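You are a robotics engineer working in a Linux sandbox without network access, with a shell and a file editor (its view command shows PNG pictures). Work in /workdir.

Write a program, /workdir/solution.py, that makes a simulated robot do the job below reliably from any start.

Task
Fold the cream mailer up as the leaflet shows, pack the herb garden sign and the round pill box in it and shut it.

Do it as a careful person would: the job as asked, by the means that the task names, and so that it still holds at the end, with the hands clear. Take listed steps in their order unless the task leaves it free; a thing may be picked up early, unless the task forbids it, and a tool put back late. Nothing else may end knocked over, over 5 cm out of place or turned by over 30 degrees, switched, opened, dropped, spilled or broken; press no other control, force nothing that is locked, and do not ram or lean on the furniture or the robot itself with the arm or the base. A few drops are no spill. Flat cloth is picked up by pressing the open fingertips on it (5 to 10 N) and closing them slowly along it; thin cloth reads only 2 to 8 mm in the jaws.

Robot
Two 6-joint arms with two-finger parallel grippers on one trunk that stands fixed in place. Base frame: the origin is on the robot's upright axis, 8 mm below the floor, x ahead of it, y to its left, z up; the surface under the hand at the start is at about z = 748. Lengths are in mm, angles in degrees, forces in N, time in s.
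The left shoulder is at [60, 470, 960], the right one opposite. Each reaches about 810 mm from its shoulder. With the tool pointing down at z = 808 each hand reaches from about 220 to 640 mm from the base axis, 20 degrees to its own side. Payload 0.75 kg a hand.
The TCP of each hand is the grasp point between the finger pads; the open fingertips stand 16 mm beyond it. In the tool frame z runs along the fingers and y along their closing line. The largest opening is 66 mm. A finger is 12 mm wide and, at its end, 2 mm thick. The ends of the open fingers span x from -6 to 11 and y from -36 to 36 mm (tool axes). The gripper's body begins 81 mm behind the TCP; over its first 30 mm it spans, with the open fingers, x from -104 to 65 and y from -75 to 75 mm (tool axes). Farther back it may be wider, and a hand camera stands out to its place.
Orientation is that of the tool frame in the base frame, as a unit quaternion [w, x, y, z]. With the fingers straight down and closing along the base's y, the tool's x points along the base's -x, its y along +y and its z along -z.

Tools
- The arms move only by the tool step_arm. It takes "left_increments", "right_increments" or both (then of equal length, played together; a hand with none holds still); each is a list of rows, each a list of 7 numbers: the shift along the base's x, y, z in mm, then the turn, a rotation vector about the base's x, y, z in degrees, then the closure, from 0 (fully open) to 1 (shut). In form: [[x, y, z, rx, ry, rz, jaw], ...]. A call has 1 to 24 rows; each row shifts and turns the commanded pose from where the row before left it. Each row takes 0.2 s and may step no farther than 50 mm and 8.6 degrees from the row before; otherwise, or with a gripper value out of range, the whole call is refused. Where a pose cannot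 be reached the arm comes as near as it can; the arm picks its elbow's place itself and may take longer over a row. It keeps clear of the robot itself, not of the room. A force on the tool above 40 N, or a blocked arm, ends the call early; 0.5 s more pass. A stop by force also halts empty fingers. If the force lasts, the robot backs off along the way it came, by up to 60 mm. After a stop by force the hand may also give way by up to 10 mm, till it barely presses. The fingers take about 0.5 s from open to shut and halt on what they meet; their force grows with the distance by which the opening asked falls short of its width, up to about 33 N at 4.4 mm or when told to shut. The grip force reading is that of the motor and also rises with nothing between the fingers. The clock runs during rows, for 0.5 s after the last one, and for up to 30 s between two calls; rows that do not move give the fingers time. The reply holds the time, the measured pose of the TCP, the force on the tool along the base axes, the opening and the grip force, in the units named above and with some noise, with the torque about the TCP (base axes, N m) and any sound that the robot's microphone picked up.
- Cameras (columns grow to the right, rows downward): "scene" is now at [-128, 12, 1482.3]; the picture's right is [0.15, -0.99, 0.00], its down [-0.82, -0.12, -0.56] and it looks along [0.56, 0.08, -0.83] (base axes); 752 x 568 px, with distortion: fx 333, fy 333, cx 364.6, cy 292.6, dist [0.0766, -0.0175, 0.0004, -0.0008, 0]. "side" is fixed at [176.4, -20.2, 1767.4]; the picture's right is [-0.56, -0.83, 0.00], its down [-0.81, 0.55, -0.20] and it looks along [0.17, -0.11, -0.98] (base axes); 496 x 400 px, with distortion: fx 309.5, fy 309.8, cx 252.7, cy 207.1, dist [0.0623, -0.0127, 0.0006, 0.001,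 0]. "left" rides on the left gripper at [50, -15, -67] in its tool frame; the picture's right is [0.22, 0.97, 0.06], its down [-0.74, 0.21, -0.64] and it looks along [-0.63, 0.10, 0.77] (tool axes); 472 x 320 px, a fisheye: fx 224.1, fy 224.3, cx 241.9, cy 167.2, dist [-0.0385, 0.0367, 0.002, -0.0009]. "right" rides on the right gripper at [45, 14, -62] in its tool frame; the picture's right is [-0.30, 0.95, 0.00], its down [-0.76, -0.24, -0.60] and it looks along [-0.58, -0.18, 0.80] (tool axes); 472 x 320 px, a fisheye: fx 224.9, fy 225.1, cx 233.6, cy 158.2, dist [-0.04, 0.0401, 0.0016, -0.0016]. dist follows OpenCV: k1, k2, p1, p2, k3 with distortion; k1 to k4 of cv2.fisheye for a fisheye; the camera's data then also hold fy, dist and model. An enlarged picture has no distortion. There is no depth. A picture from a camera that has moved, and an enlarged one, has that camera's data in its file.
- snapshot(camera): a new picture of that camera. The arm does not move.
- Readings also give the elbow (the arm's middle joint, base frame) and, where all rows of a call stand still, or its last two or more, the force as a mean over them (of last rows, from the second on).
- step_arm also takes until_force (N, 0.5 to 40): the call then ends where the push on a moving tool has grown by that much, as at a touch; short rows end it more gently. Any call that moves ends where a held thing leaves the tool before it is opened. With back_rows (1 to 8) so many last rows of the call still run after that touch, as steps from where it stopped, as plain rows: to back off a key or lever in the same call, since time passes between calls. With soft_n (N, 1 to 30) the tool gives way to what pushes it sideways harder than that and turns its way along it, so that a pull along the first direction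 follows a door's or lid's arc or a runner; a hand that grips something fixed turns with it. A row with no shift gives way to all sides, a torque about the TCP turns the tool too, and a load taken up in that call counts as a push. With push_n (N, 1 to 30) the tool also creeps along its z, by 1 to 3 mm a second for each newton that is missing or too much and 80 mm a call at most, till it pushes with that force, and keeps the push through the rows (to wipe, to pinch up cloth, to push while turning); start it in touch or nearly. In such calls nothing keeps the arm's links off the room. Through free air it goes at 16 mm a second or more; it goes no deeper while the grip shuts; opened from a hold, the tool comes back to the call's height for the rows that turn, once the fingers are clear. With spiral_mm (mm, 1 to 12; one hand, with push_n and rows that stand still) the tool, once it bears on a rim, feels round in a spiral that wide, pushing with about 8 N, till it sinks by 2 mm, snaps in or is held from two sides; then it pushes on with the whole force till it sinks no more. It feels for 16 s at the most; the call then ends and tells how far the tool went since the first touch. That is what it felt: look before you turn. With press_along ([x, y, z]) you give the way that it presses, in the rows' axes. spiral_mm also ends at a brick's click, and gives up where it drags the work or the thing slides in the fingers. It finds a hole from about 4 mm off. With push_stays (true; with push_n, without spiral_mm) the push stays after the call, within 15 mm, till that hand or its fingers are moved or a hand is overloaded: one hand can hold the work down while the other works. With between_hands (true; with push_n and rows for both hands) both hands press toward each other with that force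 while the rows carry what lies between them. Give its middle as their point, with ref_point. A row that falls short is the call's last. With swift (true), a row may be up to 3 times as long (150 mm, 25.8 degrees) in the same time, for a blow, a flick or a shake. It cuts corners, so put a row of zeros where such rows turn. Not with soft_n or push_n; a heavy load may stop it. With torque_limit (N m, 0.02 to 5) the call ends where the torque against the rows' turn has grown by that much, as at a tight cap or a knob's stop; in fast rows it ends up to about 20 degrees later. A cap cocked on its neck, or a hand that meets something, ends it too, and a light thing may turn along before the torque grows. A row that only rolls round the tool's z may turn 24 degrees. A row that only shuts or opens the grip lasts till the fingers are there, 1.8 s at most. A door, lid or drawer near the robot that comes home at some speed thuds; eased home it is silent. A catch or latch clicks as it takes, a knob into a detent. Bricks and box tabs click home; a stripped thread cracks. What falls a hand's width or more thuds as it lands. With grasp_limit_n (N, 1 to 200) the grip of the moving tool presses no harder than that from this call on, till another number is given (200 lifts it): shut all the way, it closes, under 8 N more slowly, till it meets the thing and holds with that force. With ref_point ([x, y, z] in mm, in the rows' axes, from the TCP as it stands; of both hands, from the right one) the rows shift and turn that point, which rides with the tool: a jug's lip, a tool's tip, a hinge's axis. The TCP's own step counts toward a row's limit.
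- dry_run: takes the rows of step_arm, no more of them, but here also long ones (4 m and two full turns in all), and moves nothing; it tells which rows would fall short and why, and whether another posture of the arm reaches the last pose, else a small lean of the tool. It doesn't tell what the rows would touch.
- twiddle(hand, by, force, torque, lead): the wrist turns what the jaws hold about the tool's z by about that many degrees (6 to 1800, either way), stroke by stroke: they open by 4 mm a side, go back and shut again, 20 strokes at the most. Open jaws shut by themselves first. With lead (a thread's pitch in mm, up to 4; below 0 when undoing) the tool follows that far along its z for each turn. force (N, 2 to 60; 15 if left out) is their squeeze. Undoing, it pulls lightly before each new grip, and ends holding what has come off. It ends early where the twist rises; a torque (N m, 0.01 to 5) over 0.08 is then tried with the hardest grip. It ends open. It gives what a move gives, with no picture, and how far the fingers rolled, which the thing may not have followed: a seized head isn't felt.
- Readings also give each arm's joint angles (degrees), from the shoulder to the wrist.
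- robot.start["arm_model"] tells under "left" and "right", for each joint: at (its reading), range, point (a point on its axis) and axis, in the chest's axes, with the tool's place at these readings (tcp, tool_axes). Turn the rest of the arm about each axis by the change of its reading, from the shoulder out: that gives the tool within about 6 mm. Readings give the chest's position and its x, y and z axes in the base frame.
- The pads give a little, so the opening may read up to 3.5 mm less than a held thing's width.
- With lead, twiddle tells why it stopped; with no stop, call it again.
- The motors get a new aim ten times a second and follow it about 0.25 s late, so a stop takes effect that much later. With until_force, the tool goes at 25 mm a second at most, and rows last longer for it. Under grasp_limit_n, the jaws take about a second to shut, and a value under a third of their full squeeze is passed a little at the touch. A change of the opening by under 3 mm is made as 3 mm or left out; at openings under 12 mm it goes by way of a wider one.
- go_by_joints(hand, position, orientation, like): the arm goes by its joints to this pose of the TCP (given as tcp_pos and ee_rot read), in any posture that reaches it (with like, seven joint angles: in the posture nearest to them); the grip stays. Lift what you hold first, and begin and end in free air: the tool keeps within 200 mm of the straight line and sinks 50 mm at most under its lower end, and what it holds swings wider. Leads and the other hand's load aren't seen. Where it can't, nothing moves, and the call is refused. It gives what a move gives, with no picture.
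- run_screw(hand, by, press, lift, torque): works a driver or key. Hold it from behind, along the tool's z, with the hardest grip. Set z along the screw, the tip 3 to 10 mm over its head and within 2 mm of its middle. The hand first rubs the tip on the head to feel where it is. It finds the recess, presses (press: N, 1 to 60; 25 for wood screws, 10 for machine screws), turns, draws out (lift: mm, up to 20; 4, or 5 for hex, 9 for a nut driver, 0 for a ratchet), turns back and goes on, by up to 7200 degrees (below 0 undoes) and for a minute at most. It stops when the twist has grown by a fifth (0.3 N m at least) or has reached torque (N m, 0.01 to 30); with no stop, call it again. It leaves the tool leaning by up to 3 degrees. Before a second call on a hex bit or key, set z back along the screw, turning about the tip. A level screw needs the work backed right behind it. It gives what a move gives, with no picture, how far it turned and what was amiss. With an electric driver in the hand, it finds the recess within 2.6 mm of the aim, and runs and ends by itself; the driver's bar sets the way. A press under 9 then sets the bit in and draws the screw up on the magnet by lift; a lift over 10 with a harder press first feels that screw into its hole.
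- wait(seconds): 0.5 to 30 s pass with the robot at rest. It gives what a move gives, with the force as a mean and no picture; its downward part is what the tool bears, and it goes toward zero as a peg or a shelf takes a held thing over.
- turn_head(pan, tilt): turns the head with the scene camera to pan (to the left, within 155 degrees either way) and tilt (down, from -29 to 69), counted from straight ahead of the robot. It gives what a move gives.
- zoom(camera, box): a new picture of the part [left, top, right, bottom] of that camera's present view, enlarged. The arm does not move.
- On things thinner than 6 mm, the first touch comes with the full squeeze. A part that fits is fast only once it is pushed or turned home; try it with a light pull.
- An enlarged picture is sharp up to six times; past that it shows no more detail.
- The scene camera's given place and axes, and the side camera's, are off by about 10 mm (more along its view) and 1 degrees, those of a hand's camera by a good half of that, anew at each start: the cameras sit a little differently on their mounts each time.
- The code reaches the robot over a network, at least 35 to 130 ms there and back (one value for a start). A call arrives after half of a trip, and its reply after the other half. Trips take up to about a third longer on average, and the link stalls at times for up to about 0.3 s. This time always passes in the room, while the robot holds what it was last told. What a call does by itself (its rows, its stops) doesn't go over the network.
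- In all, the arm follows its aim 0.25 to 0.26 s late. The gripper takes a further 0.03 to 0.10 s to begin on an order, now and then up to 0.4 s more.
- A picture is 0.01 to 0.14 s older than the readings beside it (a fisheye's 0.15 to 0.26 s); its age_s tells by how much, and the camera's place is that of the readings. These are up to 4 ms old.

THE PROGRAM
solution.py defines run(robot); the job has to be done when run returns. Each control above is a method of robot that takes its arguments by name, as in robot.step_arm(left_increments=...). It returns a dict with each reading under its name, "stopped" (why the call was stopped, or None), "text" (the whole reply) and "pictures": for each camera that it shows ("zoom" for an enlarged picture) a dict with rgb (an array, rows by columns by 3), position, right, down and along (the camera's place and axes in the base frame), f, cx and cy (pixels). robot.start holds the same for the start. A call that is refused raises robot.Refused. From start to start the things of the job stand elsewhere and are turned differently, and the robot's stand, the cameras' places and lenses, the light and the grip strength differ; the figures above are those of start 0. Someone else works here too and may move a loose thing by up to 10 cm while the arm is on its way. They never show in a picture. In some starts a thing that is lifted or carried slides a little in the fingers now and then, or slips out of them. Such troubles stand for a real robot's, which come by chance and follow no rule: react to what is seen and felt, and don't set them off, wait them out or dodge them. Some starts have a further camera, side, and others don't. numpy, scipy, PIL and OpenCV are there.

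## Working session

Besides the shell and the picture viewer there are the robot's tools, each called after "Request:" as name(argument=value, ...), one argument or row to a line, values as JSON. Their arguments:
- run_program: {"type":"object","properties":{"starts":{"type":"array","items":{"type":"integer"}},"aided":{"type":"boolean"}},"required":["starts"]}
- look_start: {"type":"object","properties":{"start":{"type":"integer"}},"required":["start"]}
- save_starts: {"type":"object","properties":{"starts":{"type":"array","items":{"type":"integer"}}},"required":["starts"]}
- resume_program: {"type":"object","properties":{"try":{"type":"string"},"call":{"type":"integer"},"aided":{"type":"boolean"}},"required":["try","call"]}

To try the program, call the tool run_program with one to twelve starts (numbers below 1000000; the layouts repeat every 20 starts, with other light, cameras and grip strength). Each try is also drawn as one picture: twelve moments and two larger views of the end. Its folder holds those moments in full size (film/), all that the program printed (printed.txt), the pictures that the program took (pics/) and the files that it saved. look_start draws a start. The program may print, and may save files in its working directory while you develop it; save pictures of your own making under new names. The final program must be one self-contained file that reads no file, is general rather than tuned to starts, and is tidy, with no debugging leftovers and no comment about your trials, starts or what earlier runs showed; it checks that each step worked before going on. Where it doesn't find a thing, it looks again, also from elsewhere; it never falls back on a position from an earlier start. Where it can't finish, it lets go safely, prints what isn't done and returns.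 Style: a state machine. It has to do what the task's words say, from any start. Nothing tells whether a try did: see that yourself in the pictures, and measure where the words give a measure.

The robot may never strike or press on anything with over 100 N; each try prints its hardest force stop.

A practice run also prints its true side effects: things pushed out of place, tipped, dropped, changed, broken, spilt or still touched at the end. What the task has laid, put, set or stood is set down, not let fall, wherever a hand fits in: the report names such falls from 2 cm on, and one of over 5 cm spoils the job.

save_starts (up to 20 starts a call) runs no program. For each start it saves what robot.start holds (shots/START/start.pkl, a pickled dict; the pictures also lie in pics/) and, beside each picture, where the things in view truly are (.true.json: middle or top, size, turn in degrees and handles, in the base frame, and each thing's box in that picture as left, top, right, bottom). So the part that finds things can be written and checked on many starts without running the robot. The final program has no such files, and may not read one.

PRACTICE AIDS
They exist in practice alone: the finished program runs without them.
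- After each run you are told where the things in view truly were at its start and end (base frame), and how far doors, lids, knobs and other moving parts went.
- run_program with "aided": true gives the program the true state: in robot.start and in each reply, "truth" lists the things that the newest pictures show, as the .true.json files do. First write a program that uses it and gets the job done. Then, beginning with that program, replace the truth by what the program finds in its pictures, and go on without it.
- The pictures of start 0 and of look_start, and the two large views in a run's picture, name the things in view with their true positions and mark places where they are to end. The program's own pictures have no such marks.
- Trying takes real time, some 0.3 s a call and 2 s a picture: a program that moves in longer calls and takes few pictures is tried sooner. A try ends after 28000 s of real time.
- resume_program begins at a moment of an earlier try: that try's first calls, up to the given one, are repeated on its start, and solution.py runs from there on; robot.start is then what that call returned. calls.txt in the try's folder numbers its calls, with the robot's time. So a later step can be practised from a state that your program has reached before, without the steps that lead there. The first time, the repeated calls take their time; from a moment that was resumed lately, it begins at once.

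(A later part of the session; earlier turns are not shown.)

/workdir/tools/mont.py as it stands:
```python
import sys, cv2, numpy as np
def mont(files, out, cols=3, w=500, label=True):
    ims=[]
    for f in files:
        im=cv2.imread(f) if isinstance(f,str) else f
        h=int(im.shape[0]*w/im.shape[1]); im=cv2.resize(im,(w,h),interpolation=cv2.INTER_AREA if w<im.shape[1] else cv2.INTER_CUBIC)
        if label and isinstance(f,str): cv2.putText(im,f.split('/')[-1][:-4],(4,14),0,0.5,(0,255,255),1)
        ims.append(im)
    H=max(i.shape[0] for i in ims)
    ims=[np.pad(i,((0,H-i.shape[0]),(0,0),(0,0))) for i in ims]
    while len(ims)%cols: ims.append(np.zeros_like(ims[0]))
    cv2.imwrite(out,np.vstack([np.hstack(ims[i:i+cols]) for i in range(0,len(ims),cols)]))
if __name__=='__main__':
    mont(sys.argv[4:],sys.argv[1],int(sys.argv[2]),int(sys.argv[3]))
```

View /workdir/tmp/m.png

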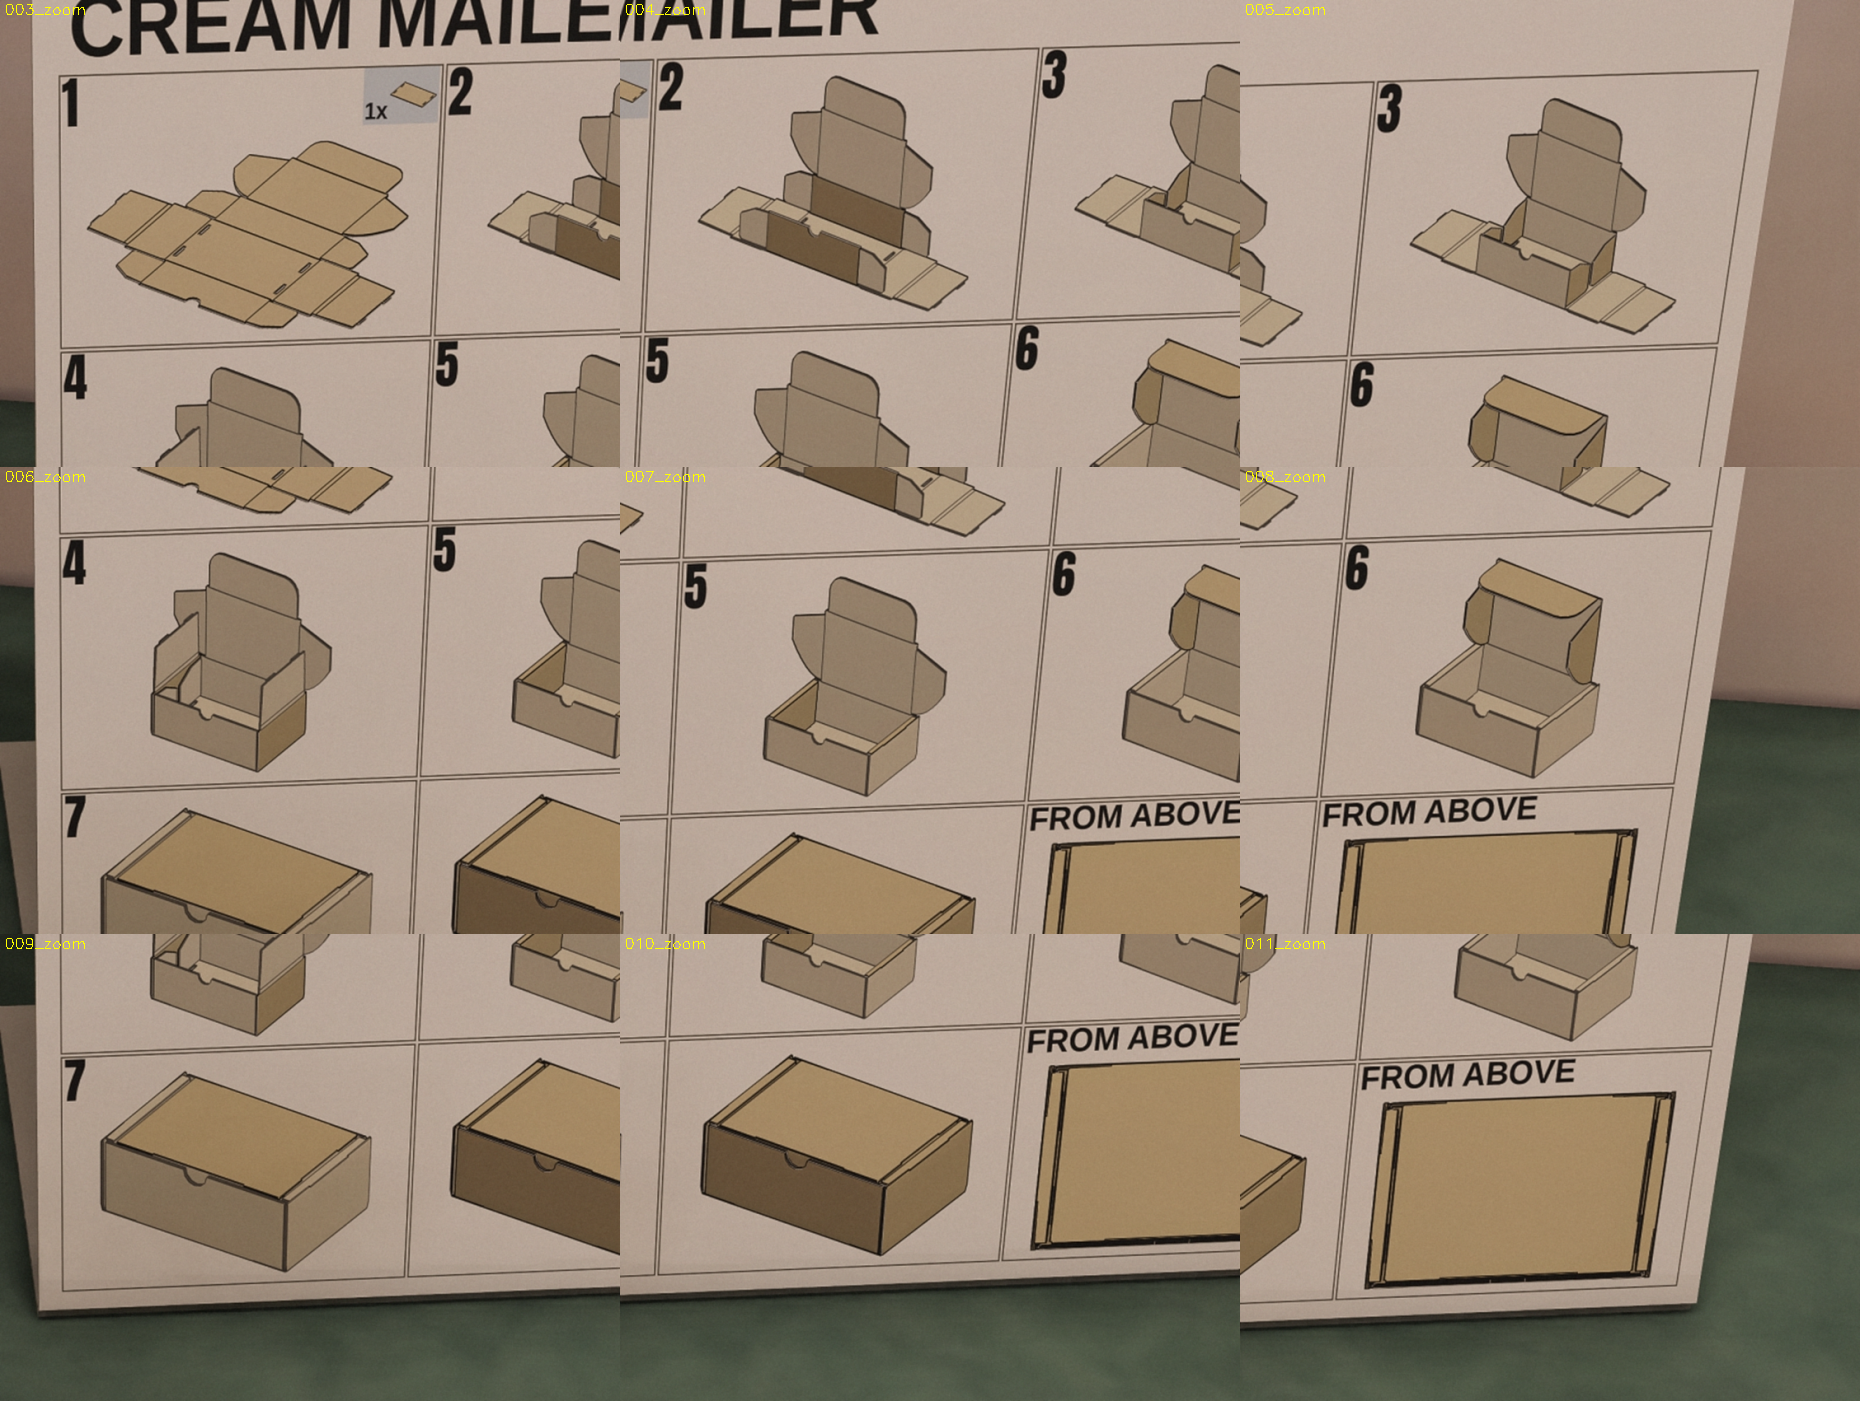

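View /workdir/tmp/m2.png

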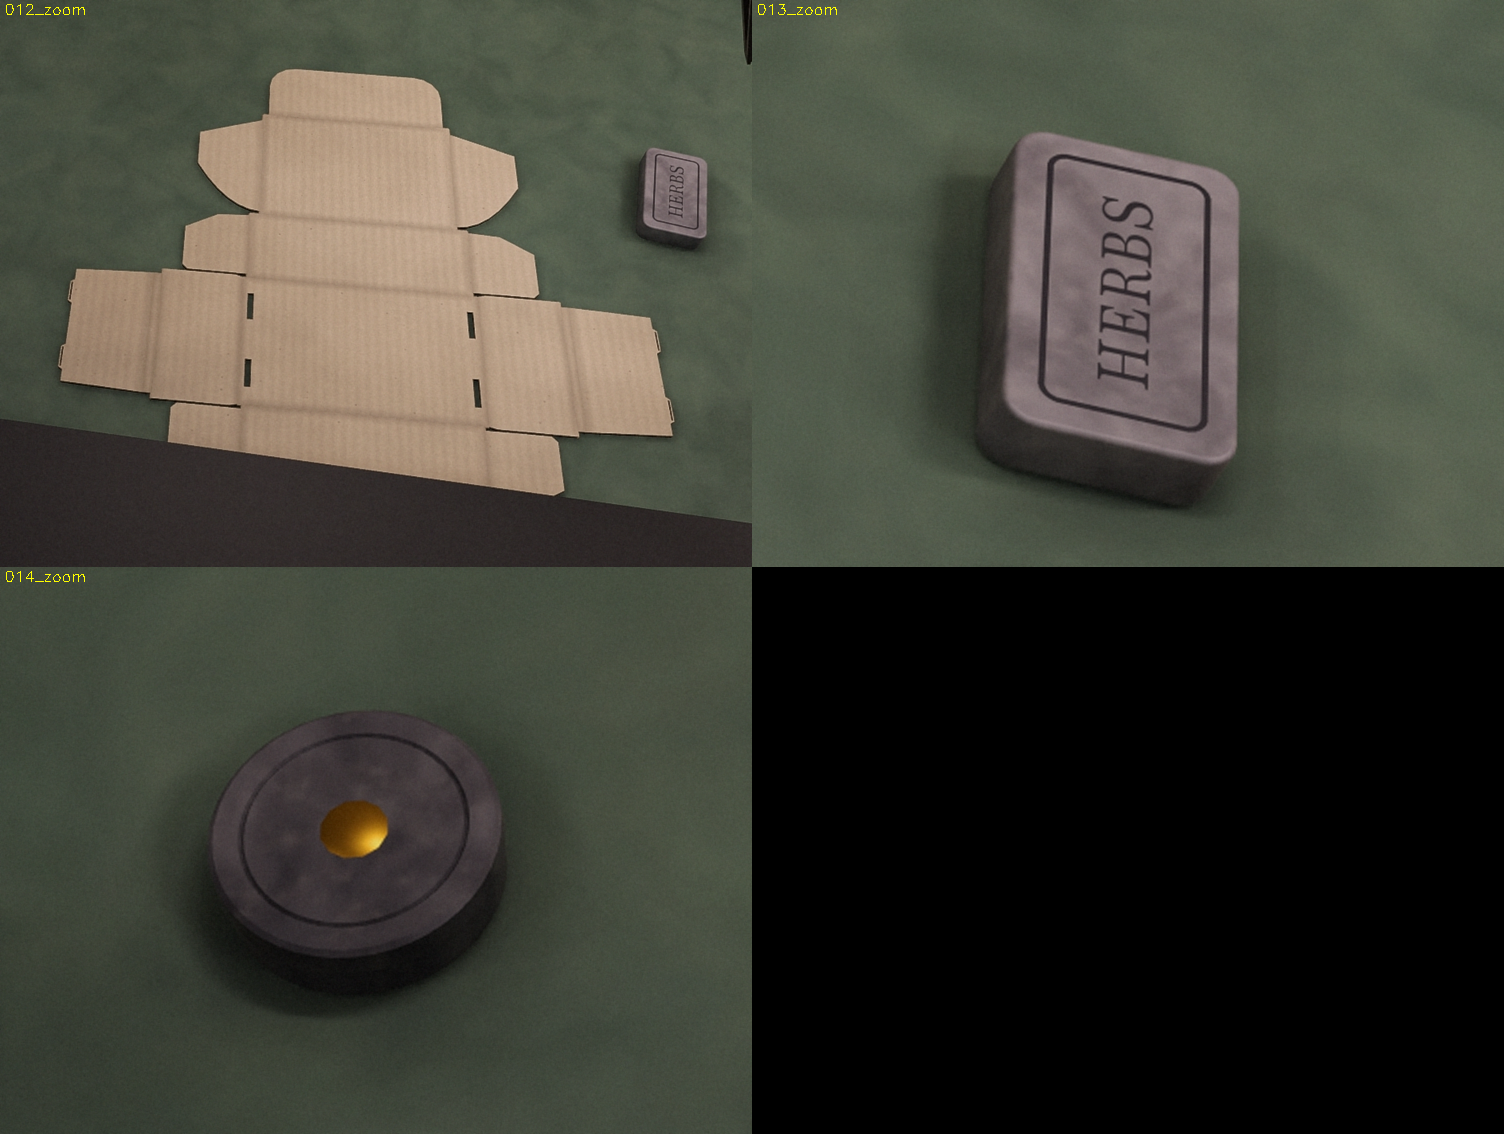

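```bash
cd /workdir; cat > tools/lst.py <<'E'
import json,glob,pickle
for s in range(20):
    T={}
    for f in glob.glob(f'shots/{s}/pics/*.true.json'):
        j=json.load(open(f))
        for t in (j if isinstance(j,list) else j['things']): T[t['name']]=t
    st=pickle.load(open(f'shots/{s}/start.pkl','rb'))
    print(s,list(st['pictures']),st['head pan, tilt'],st['left_tcp_pos'],st['right_tcp_pos'], st['pictures']['scene']['position'])
    for n,t in T.items():
        if 'moves' not in t: print('   ',n,t.get('centre',t.get('top')),t.get('size'),t.get('yaw'),t.get('foot_top_z'))
E
python3 tools/lst.py; python3 - <<'E'
import sys; sys.path.insert(0,'/workdir/tools')
from mont import mont
mont([f'/workdir/shots/{s}/pics/000_scene.png' for s in range(20)],'/workdir/tmp/m.png',4,480)
E
```

```text
0 ['scene', 'right', 'left', 'side'] [8.6, 55.7] [344.9, 75.5, 996.4] [369.9, -309.4, 1039.3] [-128.    12.  1482.3]
    cream mailer [312.0, -114.0, 749.0] [176.0, 108.0, 3.0] -87.0 [748.0, 751.0]
    herb garden sign [484.0, -354.0, 756.0] [84.0, 48.0, 17.0] -8.0 [748.0, 765.0]
    cream mailer inside [316.0, -114.0, 751.0] [132.0, 81.0] -87.0 None
    round pill box [296.0, 233.0, 756.0] [52.0, 52.0, 16.0] -1.0 [748.0, 764.0]
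1 ['scene', 'right', 'left', 'side'] [5.8, 61.6] [382.3, 279.3, 989.0] [286.7, -16.7, 1035.8] [-135.5    7.2 1474.4]
    cream mailer [327.0, 98.0, 747.0] [176.0, 108.0, 3.0] -82.0 [746.0, 749.0]
    herb garden sign [393.0, -237.0, 754.0] [78.0, 45.0, 15.0] 133.0 [746.0, 761.0]
    cream mailer inside [331.0, 99.0, 749.0] [132.0, 81.0] -82.0 None
    round pill box [349.0, 385.0, 754.0] [48.0, 48.0, 17.0] -35.0 [746.0, 763.0]
2 ['scene', 'right', 'left', 'side'] [1.7, 67.3] [344.6, 76.2, 1006.7] [409.0, -239.1, 993.9] [-143.4    1.9 1467.7]
    cream mailer [334.0, -67.0, 738.0] [176.0, 108.0, 3.0] -89.0 [737.0, 740.0]
    herb garden sign [341.0, 222.0, 745.0] [75.0, 43.0, 16.0] 158.0 [737.0, 753.0]
    cream mailer inside [338.0, -67.0, 740.0] [132.0, 81.0] -89.0 None
    round pill box [309.0, -355.0, 745.0] [53.0, 53.0, 17.0] -82.0 [737.0, 754.0]
3 ['scene', 'right', 'left', 'side'] [-10.1, 43.9] [424.8, 291.6, 1033.2] [331.3, -120.3, 997.1] [-115.4  -16.2 1500.1]
    cream mailer [374.0, 68.0, 744.0] [176.0, 108.0, 3.0] -78.0 [742.0, 745.0]
    herb garden sign [464.0, -240.0, 751.0] [82.0, 47.0, 17.0] -119.0 [742.0, 759.0]
    cream mailer inside [378.0, 69.0, 745.0] [132.0, 81.0] -78.0 None
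    round pill box [532.0, 322.0, 751.0] [52.0, 52.0, 18.0] 115.0 [742.0, 760.0]
4 ['scene', 'right', 'left', 'side'] [-4.2, 52.2] [339.8, 96.5, 1014.8] [359.2, -213.1, 1002.7] [-118.7   -6.4 1481.6]
    cream mailer [295.0, -36.0, 746.0] [176.0, 108.0, 3.0] -76.0 [745.0, 748.0]
    herb garden sign [317.0, -338.0, 753.0] [78.0, 45.0, 17.0] -151.0 [745.0, 762.0]
    cream mailer inside [299.0, -35.0, 748.0] [132.0, 81.0] -76.0 None
    round pill box [447.0, 217.0, 753.0] [53.0, 53.0, 16.0] 14.0 [745.0, 761.0]
5 ['scene', 'right', 'left', 'side'] [12.3, 67.7] [353.4, 222.9, 1034.8] [284.4, -43.6, 1050.7] [-145.4   13.4 1467.3]
    cream mailer [348.0, 54.0, 742.0] [176.0, 108.0, 3.0] -86.0 [741.0, 744.0]
    herb garden sign [432.0, -274.0, 748.0] [77.0, 45.0, 15.0] 37.0 [741.0, 756.0]
    cream mailer inside [352.0, 54.0, 744.0] [132.0, 81.0] -86.0 None
    round pill box [316.0, 391.0, 750.0] [49.0, 49.0, 18.0] 17.0 [741.0, 759.0]
6 ['scene', 'right', 'left', 'side'] [-3.5, 57.0] [380.4, 170.5, 975.1] [269.0, -104.8, 1067.1] [-128.9   -4.8 1480.5]
    cream mailer [364.0, 24.0, 747.0] [176.0, 108.0, 3.0] -91.0 [745.0, 748.0]
    herb garden sign [541.0, -395.0, 753.0] [79.0, 46.0, 17.0] -17.0 [745.0, 762.0]
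    cream mailer inside [368.0, 24.0, 748.0] [132.0, 81.0] -91.0 None
    round pill box [308.0, 338.0, 753.0] [49.0, 49.0, 16.0] 50.0 [745.0, 761.0]
7 ['scene', 'right', 'left', 'side'] [1.6, 68.8] [288.8, -7.2, 1043.6] [380.6, -362.4, 1003.8] [-145.6    1.8 1466.1]
    cream mailer [231.0, -102.0, 739.0] [176.0, 108.0, 3.0] -90.0 [737.0, 740.0]
    herb garden sign [241.0, -360.0, 745.0] [78.0, 45.0, 16.0] 136.0 [738.0, 753.0]
    cream mailer inside [235.0, -102.0, 740.0] [132.0, 81.0] -90.0 None
    round pill box [318.0, 206.0, 746.0] [50.0, 50.0, 16.0] 26.0 [737.0, 754.0]
8 ['scene', 'right', 'left', 'side'] [-1.2, 65.6] [416.9, 261.5, 970.7] [283.5, -50.5, 1061.1] [-140.8   -1.5 1469.6]
    cream mailer [330.0, 90.0, 740.0] [176.0, 108.0, 3.0] -78.0 [738.0, 741.0]
    herb garden sign [333.0, -326.0, 747.0] [84.0, 49.0, 17.0] -92.0 [739.0, 755.0]
    cream mailer inside [334.0, 91.0, 741.0] [132.0, 81.0] -78.0 None
    round pill box [467.0, 314.0, 747.0] [50.0, 50.0, 16.0] 60.0 [738.0, 755.0]
9 ['scene', 'right', 'left', 'side'] [-6.7, 64.0] [351.7, -7.4, 950.4] [379.9, -354.9, 1055.0] [-139.    -8.  1471.5]
    cream mailer [368.0, -142.0, 751.0] [176.0, 108.0, 3.0] -110.0 [750.0, 753.0]
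    herb garden sign [341.0, -405.0, 758.0] [80.0, 46.0, 16.0] -99.0 [750.0, 766.0]
    cream mailer inside [371.0, -143.0, 753.0] [132.0, 81.0] -110.0 None
    round pill box [490.0, 153.0, 759.0] [52.0, 52.0, 17.0] -146.0 [750.0, 767.0]
10 ['scene', 'right', 'left', 'side'] [7.7, 54.4] [343.8, 81.3, 1014.6] [351.1, -226.3, 1066.6] [-124.8   11.1 1482.2]
    cream mailer [336.0, -87.0, 735.0] [176.0, 108.0, 3.0] -89.0 [733.0, 736.0]
    herb garden sign [434.0, -348.0, 742.0] [76.0, 44.0, 17.0] 14.0 [733.0, 750.0]
    cream mailer inside [340.0, -87.0, 736.0] [132.0, 81.0] -89.0 None
    round pill box [302.0, 262.0, 742.0] [54.0, 54.0, 17.0] -135.0 [733.0, 750.0]
11 ['scene', 'right', 'left', 'side'] [-14.0, 54.7] [350.1, 37.1, 1023.0] [330.5, -316.5, 1075.7] [-128.3  -19.7 1483.7]
    cream mailer [382.0, -139.0, 750.0] [176.0, 108.0, 3.0] -119.0 [749.0, 752.0]
    herb garden sign [352.0, -384.0, 756.0] [82.0, 47.0, 15.0] -61.0 [749.0, 764.0]
    cream mailer inside [385.0, -141.0, 752.0] [132.0, 81.0] -119.0 None
    round pill box [359.0, 175.0, 758.0] [51.0, 51.0, 19.0] -25.0 [749.0, 768.0]
12 ['scene', 'right', 'left', 'side'] [-17.4, 59.2] [334.8, 114.4, 1016.8] [368.9, -196.2, 1029.2] [-135.2  -22.6 1477.5]
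    cream mailer [308.0, -34.0, 735.0] [176.0, 108.0, 3.0] -93.0 [734.0, 737.0]
    herb garden sign [308.0, -362.0, 741.0] [79.0, 45.0, 16.0] -67.0 [734.0, 749.0]
    cream mailer inside [312.0, -35.0, 737.0] [132.0, 81.0] -93.0 None
    round pill box [340.0, 257.0, 742.0] [49.0, 49.0, 17.0] 104.0 [734.0, 750.0]
13 ['scene', 'right', 'left', 'side'] [-5.7, 58.6] [410.7, 275.1, 959.0] [402.8, -100.0, 956.4] [-131.3   -7.5 1478.4]
    cream mailer [275.0, 88.0, 733.0] [176.0, 108.0, 3.0] -101.0 [732.0, 735.0]
    herb garden sign [244.0, -260.0, 739.0] [75.0, 43.0, 16.0] -37.0 [732.0, 747.0]
    cream mailer inside [278.0, 87.0, 735.0] [132.0, 81.0] -101.0 None
    round pill box [378.0, 342.0, 740.0] [50.0, 50.0, 17.0] 65.0 [732.0, 748.0]
14 ['scene', 'right', 'left', 'side'] [17.6, 68.8] [373.2, 319.5, 1047.0] [286.8, -17.3, 1047.8] [-148.5   18.6 1466.1]
    cream mailer [339.0, 142.0, 734.0] [176.0, 108.0, 3.0] -93.0 [732.0, 735.0]
    herb garden sign [334.0, -219.0, 740.0] [81.0, 47.0, 15.0] -175.0 [732.0, 748.0]
    cream mailer inside [343.0, 142.0, 735.0] [132.0, 81.0] -93.0 None
    round pill box [245.0, 439.0, 741.0] [49.0, 49.0, 16.0] 33.0 [732.0, 749.0]
15 ['scene', 'right', 'left', 'side'] [4.5, 52.6] [311.9, 168.3, 1047.6] [279.2, -72.0, 1065.5] [-123.6    6.6 1486.6]
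    cream mailer [312.0, 28.0, 737.0] [176.0, 108.0, 3.0] -125.0 [736.0, 739.0]
    herb garden sign [345.0, -277.0, 743.0] [84.0, 48.0, 15.0] -70.0 [736.0, 751.0]
    cream mailer inside [315.0, 26.0, 739.0] [132.0, 81.0] -125.0 None
    round pill box [307.0, 318.0, 744.0] [48.0, 48.0, 16.0] -139.0 [736.0, 752.0]
16 ['scene', 'right', 'left', 'side'] [2.7, 51.7] [325.6, 136.5, 1002.8] [327.4, -131.6, 1018.1] [-122.4    3.9 1488. ]
    cream mailer [374.0, 13.0, 750.0] [176.0, 108.0, 3.0] -116.0 [749.0, 752.0]
    herb garden sign [459.0, -272.0, 757.0] [84.0, 49.0, 16.0] -152.0 [749.0, 765.0]
    cream mailer inside [377.0, 11.0, 752.0] [132.0, 81.0] -116.0 None
    round pill box [418.0, 285.0, 758.0] [47.0, 47.0, 18.0] 3.0 [749.0, 767.0]
17 ['scene', 'right', 'left', 'side'] [-9.6, 51.7] [334.2, 112.0, 973.3] [399.6, -289.7, 1070.5] [-123.5  -14.  1488. ]
    cream mailer [383.0, -79.0, 746.0] [176.0, 108.0, 3.0] -110.0 [745.0, 748.0]
    herb garden sign [389.0, 247.0, 753.0] [80.0, 46.0, 17.0] 40.0 [745.0, 761.0]
    cream mailer inside [387.0, -80.0, 748.0] [132.0, 81.0] -110.0 None
    round pill box [481.0, -340.0, 753.0] [52.0, 52.0, 17.0] -87.0 [745.0, 762.0]
18 ['scene', 'right', 'left', 'side'] [9.3, 66.3] [362.3, 310.7, 1052.2] [287.7, -2.3, 1059.1] [-142.8   10.6 1468.7]
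    cream mailer [324.0, 131.0, 735.0] [176.0, 108.0, 3.0] -40.0 [733.0, 736.0]
    herb garden sign [312.0, -209.0, 742.0] [74.0, 43.0, 17.0] 13.0 [733.0, 750.0]
    cream mailer inside [326.0, 134.0, 736.0] [132.0, 81.0] -40.0 None
    round pill box [326.0, 382.0, 742.0] [55.0, 55.0, 18.0] -167.0 [733.0, 751.0]
19 ['scene', 'right', 'left', 'side'] [-22.1, 66.4] [287.3, 23.2, 1034.3] [428.3, -385.2, 964.3] [-146.9  -24.4 1468.6]
    cream mailer [261.0, -113.0, 732.0] [176.0, 108.0, 3.0] -94.0 [731.0, 734.0]
    herb garden sign [289.0, -440.0, 738.0] [82.0, 47.0, 16.0] 104.0 [731.0, 746.0]
    cream mailer inside [265.0, -113.0, 734.0] [132.0, 81.0] -94.0 None
    round pill box [362.0, 179.0, 739.0] [51.0, 51.0, 16.0] -169.0 [731.0, 747.0]
```

View /workdir/tmp/m.png

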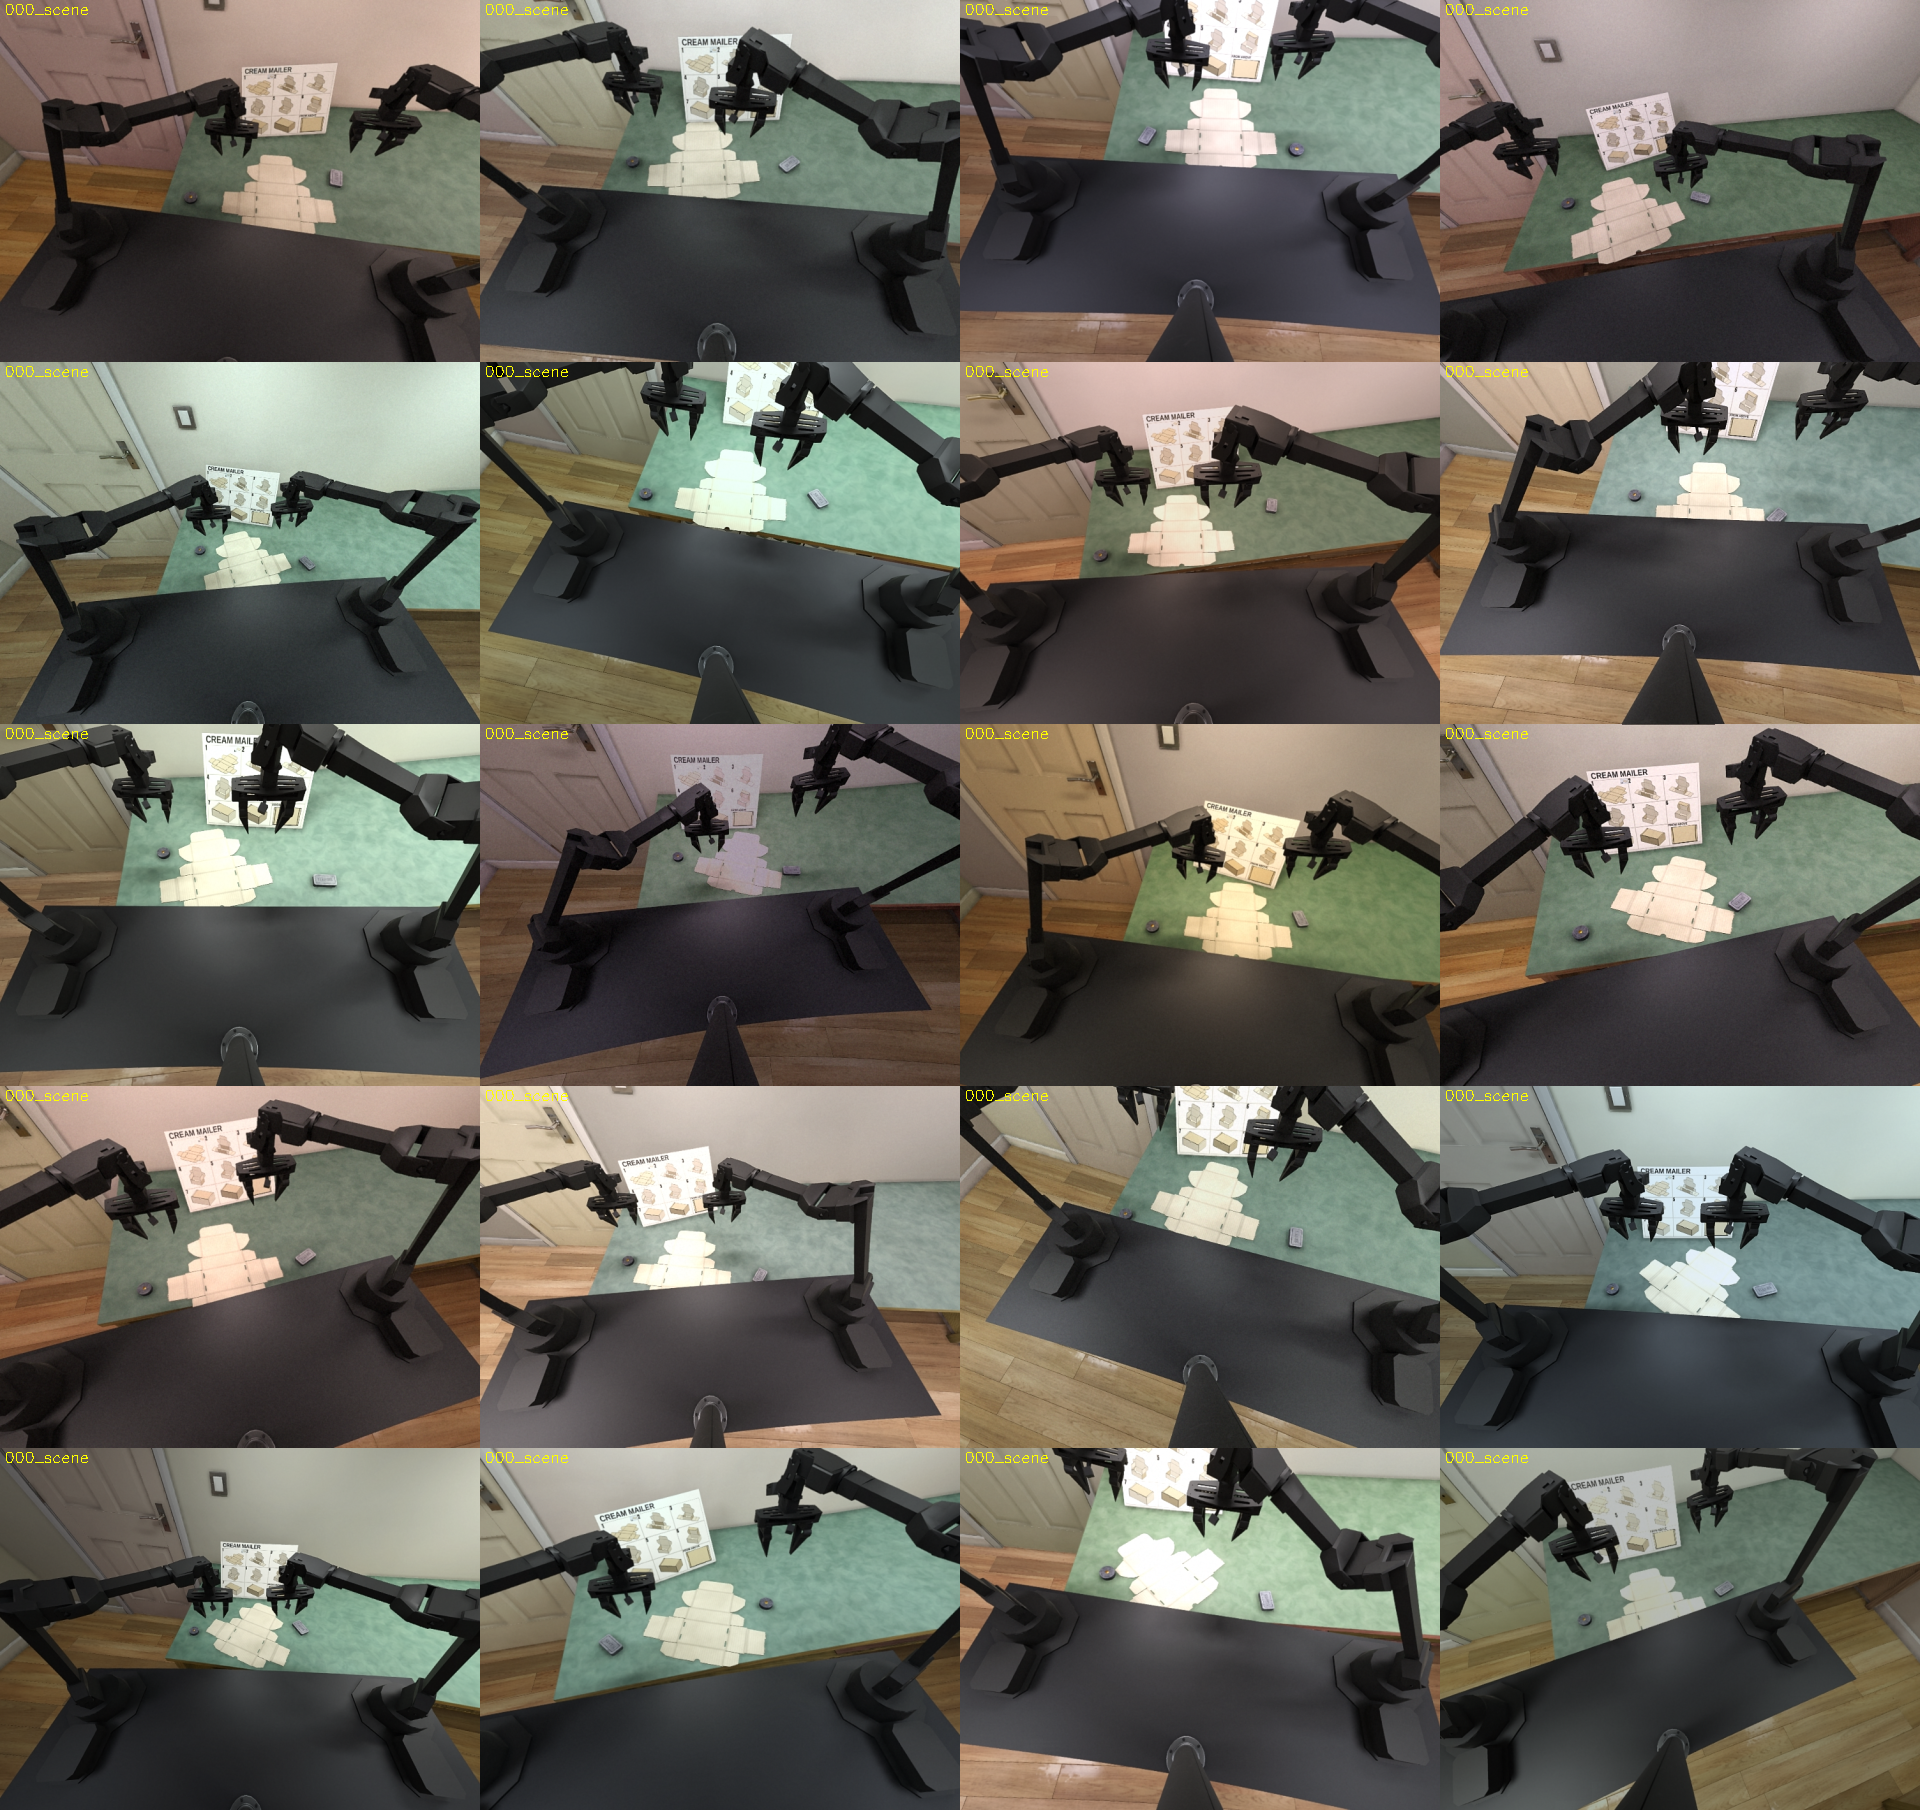

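```bash
cd /workdir; python3 - <<'E'
import sys; sys.path.insert(0,'/workdir/tools')
from mont import mont
mont([f'/workdir/shots/{s}/pics/000_side.png' for s in range(20)],'/workdir/tmp/m.png',5,390)
import json,glob,numpy as np
acc={}
for s in range(20):
    T={}
    for f in glob.glob(f'shots/{s}/pics/*.true.json'):
        j=json.load(open(f))
        for t in (j if isinstance(j,list) else j['things']): T[t['name']]=t
    m=T['cream mailer']; a=np.radians(m['yaw']+90); R=np.array([[np.cos(a),-np.sin(a),0],[np.sin(a),np.cos(a),0],[0,0,1]]); c=np.array(m['centre'])
    for n,t in T.items():
        if 'moves' in t:
            d=acc.setdefault(n,{})
            for k in('centre','pivot'): d.setdefault(k,[]).append((np.array(t[k])-c)@R)
            d.setdefault('axis',[]).append(np.array(t['axis'])@R)
            d.setdefault('now',[]).append(t['now']); d.setdefault('so',[]).append(t['shut_open'])
            if 'handles' in t: d.setdefault('h',[]).append((np.array(t['handles'][0])-c)@R)
for n,d in sorted(acc.items()):
    print(n,len(d['now']),{k:np.round(np.mean(v,0),1).tolist() for k,v in d.items()}, np.round(np.std(d['centre'],0),1))
print(open('shots/0/pics/000_scene.true.json').read()[:800])
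E
pip list 2>/dev/null
```

```text
cream mailer back wall 17 {'centre': [84.7, 0.1, 0.0], 'pivot': [54.0, 0.2, 0.0], 'axis': [0.0, -1.0, 0.0], 'now': 0.0, 'so': [90.0, 0.0]} [0.4 0.5 0. ]
cream mailer front wall 12 {'centre': [-84.3, -0.1, 0.0], 'pivot': [-53.9, -0.1, 0.0], 'axis': [-0.0, 1.0, 0.0], 'now': 0.0, 'so': [90.0, 0.0]} [0.4 0.6 0. ]
cream mailer left back ear 20 {'centre': [82.9, 108.7, 0.0], 'pivot': [85.2, 85.1, 0.0], 'axis': [1.0, 0.0, 0.0], 'now': 0.0, 'so': [90.0, 0.0], 'h': [78.9, 127.0, 0.0]} [0.6 0.5 0. ]
cream mailer left front ear 17 {'centre': [-83.3, 108.5, 0.0], 'pivot': [-85.5, 84.7, 0.0], 'axis': [1.0, 0.0, 0.0], 'now': 0.0, 'so': [90.0, 0.0], 'h': [-79.4, 126.8, 0.0]} [0.7 0.5 0. ]
cream mailer left inner wall 19 {'centre': [-0.3, 186.1, 0.0], 'pivot': [-0.2, 156.0, 0.0], 'axis': [1.0, 0.0, 0.0], 'now': 0.0, 'so': [90.0, 0.0], 'h': [-0.4, 208.2, 0.0]} [1.  0.3 0. ]
cream mailer left lid wing 15 {'centre': [167.6, 99.7, 0.0], 'pivot': [165.6, 77.3, 0.0], 'axis': [1.0, 0.0, 0.0], 'now': 0.0, 'so': [90.0, 0.0], 'h': [178.3, 121.4, 0.0]} [0.4 0.6 0. ]
cream mailer left outer wall 20 {'centre': [-0.2, 119.1, 0.0], 'pivot': [-0.1, 88.2, 0.0], 'axis': [1.0, 0.0, 0.0], 'now': 0.0, 'so': [90.0, 0.0]} [0.7 0.3 0. ]
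cream mailer left wall top 20 {'centre': [-0.3, 152.8, 0.0], 'pivot': [-0.2, 149.2, 0.0], 'axis': [1.0, 0.0, 0.0], 'now': 0.0, 'so': [90.0, 0.0]} [0.9 0.4 0. ]
cream mailer lid 5 {'centre': [167.7, 0.6, 0.0], 'pivot': [115.0, 0.3, 0.0], 'axis': [0.0, -1.0, 0.0], 'now': 0.0, 'so': [90.0, 0.0]} [0.4 0.5 0. ]
cream mailer right back ear 15 {'centre': [83.2, -108.7, 0.0], 'pivot': [85.5, -84.8, 0.0], 'axis': [-1.0, -0.0, 0.0], 'now': 0.0, 'so': [90.0, 0.0], 'h': [79.3, -126.8, 0.0]} [0.6 0.4 0. ]
cream mailer right front ear 13 {'centre': [-82.9, -108.8, 0.0], 'pivot': [-85.1, -85.0, 0.0], 'axis': [-1.0, -0.0, 0.0], 'now': 0.0, 'so': [90.0, 0.0], 'h': [-79.1, -127.0, 0.0]} [0.6 0.6 0. ]
cream mailer right inner wall 17 {'centre': [0.2, -186.1, 0.0], 'pivot': [0.3, -156.1, 0.0], 'axis': [-1.0, -0.0, 0.0], 'now': 0.0, 'so': [90.0, 0.0], 'h': [0.3, -208.5, 0.0]} [0.9 0.4 0. ]
cream mailer right lid wing 10 {'centre': [167.8, -99.3, 0.0], 'pivot': [165.7, -77.0, 0.0], 'axis': [-1.0, -0.0, 0.0], 'now': 0.0, 'so': [90.0, 0.0], 'h': [178.6, -121.0, 0.0]} [0.4 0.9 0. ]
cream mailer right outer wall 19 {'centre': [0.1, -119.0, 0.0], 'pivot': [0.2, -88.2, 0.0], 'axis': [-1.0, -0.0, 0.0], 'now': 0.0, 'so': [90.0, 0.0]} [0.5 0.4 0. ]
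cream mailer right wall top 19 {'centre': [0.2, -152.8, 0.0], 'pivot': [0.3, -149.3, 0.0], 'axis': [-1.0, -0.0, 0.0], 'now': 0.0, 'so': [90.0, 0.0]} [0.8 0.4 0. ]
cream mailer tuck flap 2 {'centre': [246.5, 1.3, 0.0], 'pivot': [219.8, 1.3, 0.0], 'axis': [0.0, -1.0, 0.0], 'now': 0.0, 'so': [90.0, 0.0], 'h': [265.8, 0.8, 0.0]} [0.  0.6 0. ]
{"time_s": 0.0, "things": [{"name": "cream mailer", "centre": [312.0, -114.0, 749.0], "size": [176.0, 108.0, 3.0], "yaw": -87.0, "tilt": 0, "foot_top_z": [748.0, 751.0], "box": [399, 303, 471, 347]}, {"name": "herb garden sign", "centre": [484.0, -354.0, 756.0], "size": [84.0, 48.0, 17.0], "yaw": -8.0, "tilt": 0, "foot_top_z": [748.0, 765.0], "box": [515, 265, 537, 295]}, {"name": "cream mailer inside", "top": [316.0, -114.0, 751.0], "size": [132.0, 81.0], "yaw": -87.0}, {"name": "round pill box", "centre": [296.0, 233.0, 756.0], "size": [52.0, 52.0, 16.0], "yaw": -1.0, "tilt": 0, "foot_top_z": [748.0, 764.0], "box": [288, 300, 309, 320]}, {"name": "cream mailer left inner wall", "centre": [302.0, 72.0, 749.0], "handles": [[301.0, 94.0, 749.0]], "moves": "turns", "axis": [1.0, 0.05, 0.0], 
```

View /workdir/tmp/m.png

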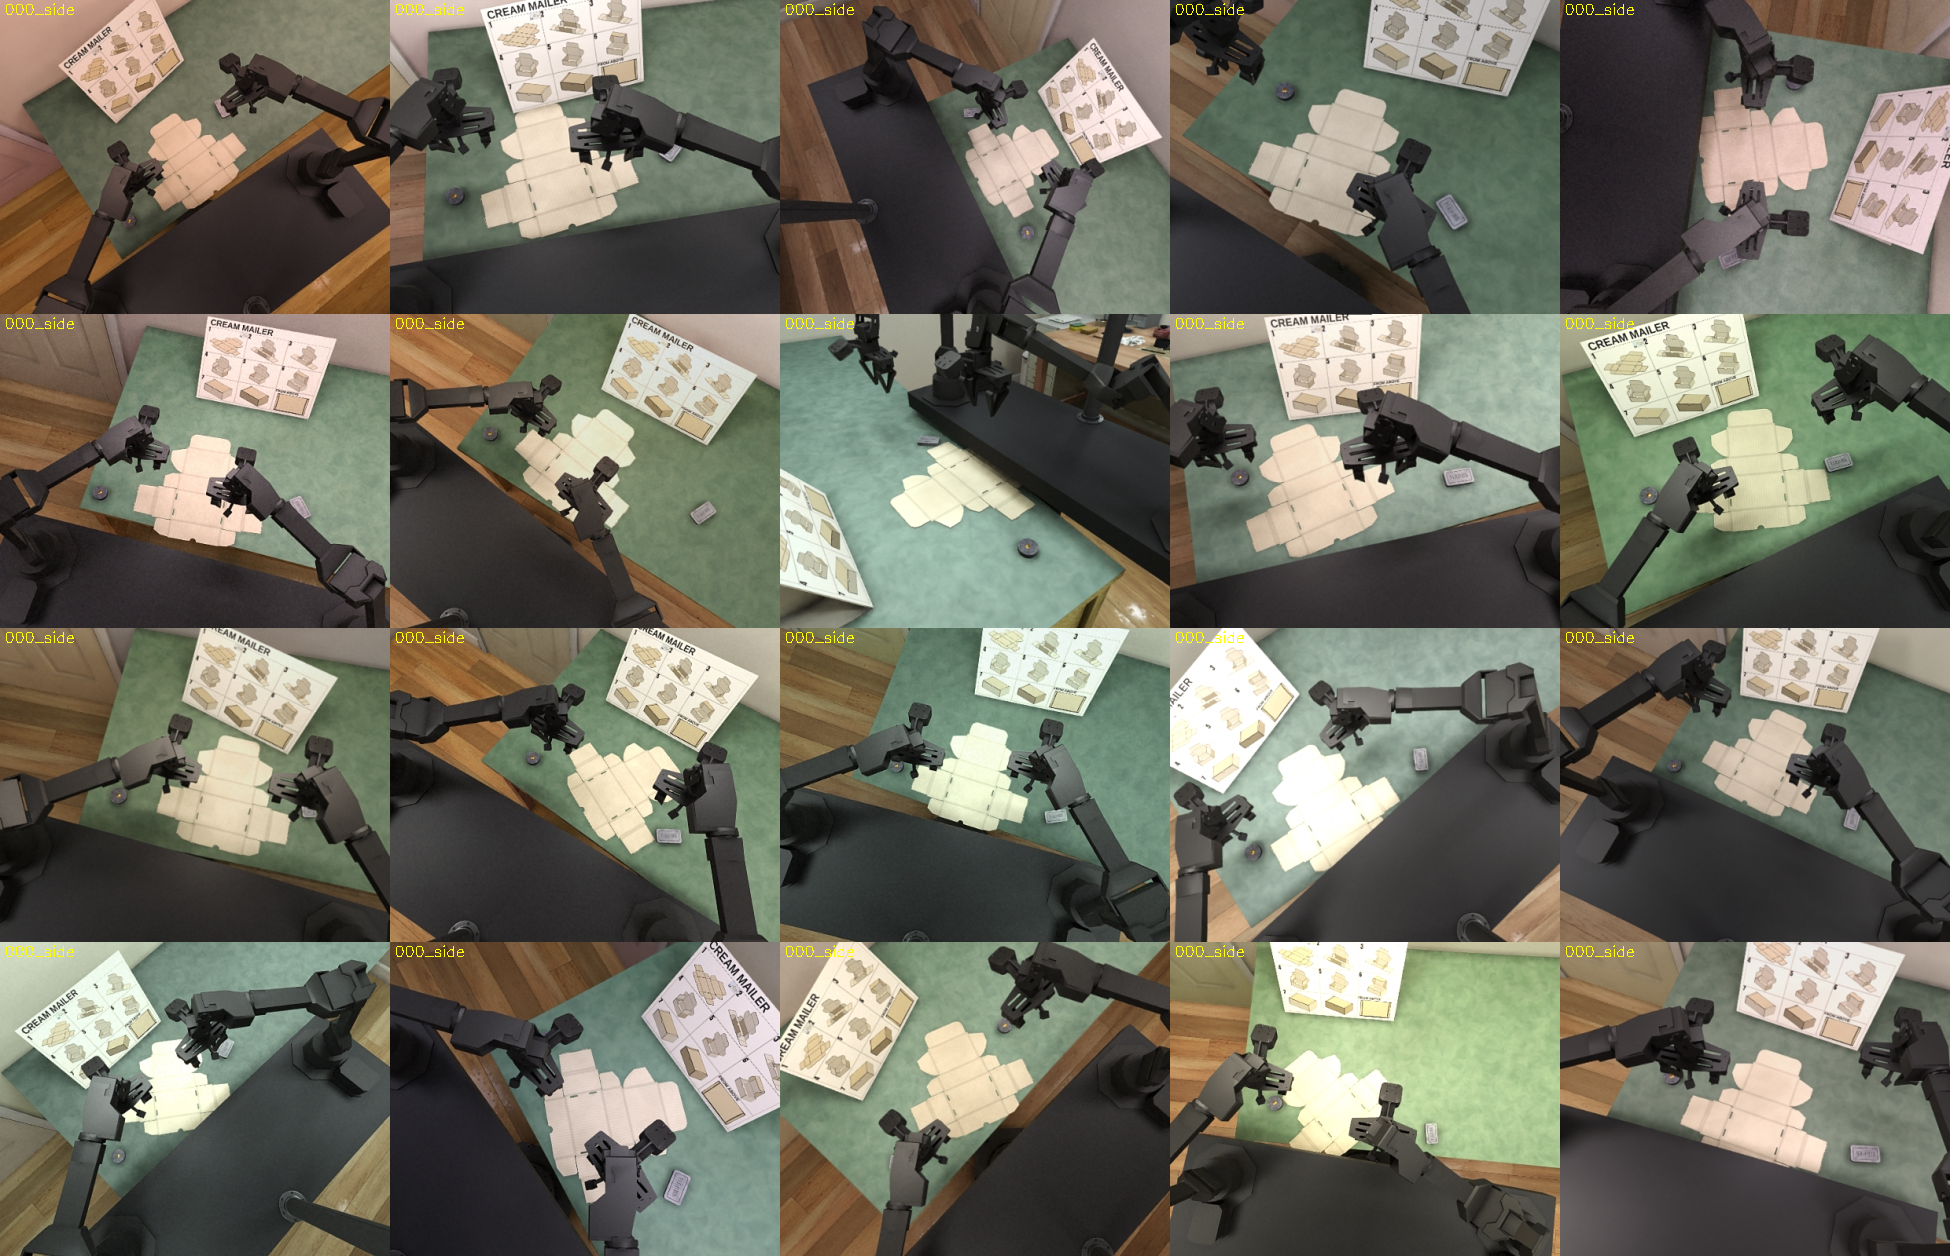

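```bash
cd /workdir
cat > dev0.py <<'E'
X=1
E
cat > solution.py <<'E'
import numpy as np, os, time
from scipy.spatial.transform import Rotation as Rot
def run(robot):
    print(os.getcwd(), os.listdir('.'))
    try:
        import dev0; print('import ok')
    except Exception as e: print('noimport',e)
    def show(r,tag=''):
        print(tag,r['t'],r['right_tcp_pos'],r['right_ee_rot'],r['right_contact_force'],r['right_joint angles'],r['stopped'],list(r['pictures']),round(time.time()-t0,1))
    t0=time.time()
    show(robot.start)
    r=robot.step_arm(left_increments=[[0,45,0,0,0,0,0]]*6,right_increments=[[0,45,0,0,0,0,0]]*6); show(r)
    for i in range(3): r=robot.step_arm(right_increments=[[0,0,0,0,0,0,0]]); show(r,'zero')
    for i in range(5): r=robot.step_arm(right_increments=[[0,0,-2,0,0,0,0]]); show(r,'-2z')
    for i in range(5): r=robot.step_arm(right_increments=[[0,0,2,0,0,0,0]]); show(r,'+2z')
    for i in range(5): r=robot.step_arm(right_increments=[[2,0,0,0,0,0,0]]); show(r,'+2x')
    for i in range(5): r=robot.step_arm(right_increments=[[-2,0,0,0,0,0,0]]); show(r,'-2x')
    print(robot.dry_run(right_increments=[[0,0,-20,0,0,0,0]])['text'])
    print(robot.dry_run(right_increments=[[-300,0,-270,0,0,0,0]])['text'])
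    c=robot.start['pictures']['scene']
    def z(r,half=70):
        q=r['right_ee_rot']; R=Rot.from_quat(q[1:]+q[:1]).as_matrix()
        p=np.array(r['right_tcp_pos'])-R[:,2]*50-c['position']
        u=c['cx']+c['f']*(p@c['right'])/(p@c['along']); v=c['cy']+c['f']*(p@c['down'])/(p@c['along'])
        robot.zoom(camera='scene',box=[u-half*1.33,v-half,u+half*1.33,v+half])
    r=robot.step_arm(right_increments=[[-12,0,10,0,6,0,0]]*7); show(r); z(r)
    robot.snapshot(camera='right')
    r=robot.step_arm(right_increments=[[0,0,0,0,0,0,1]]); show(r); z(r)
    robot.snapshot(camera='right')
    q=r['right_ee_rot']; R=Rot.from_quat(q[1:]+q[:1]).as_matrix(); a=R[:,2]*7.5
    r=robot.step_arm(right_increments=[[0,0,0,*a,1]]*12); show(r); z(r)
    print(r['text'])
E
```

```text
(no output)
```

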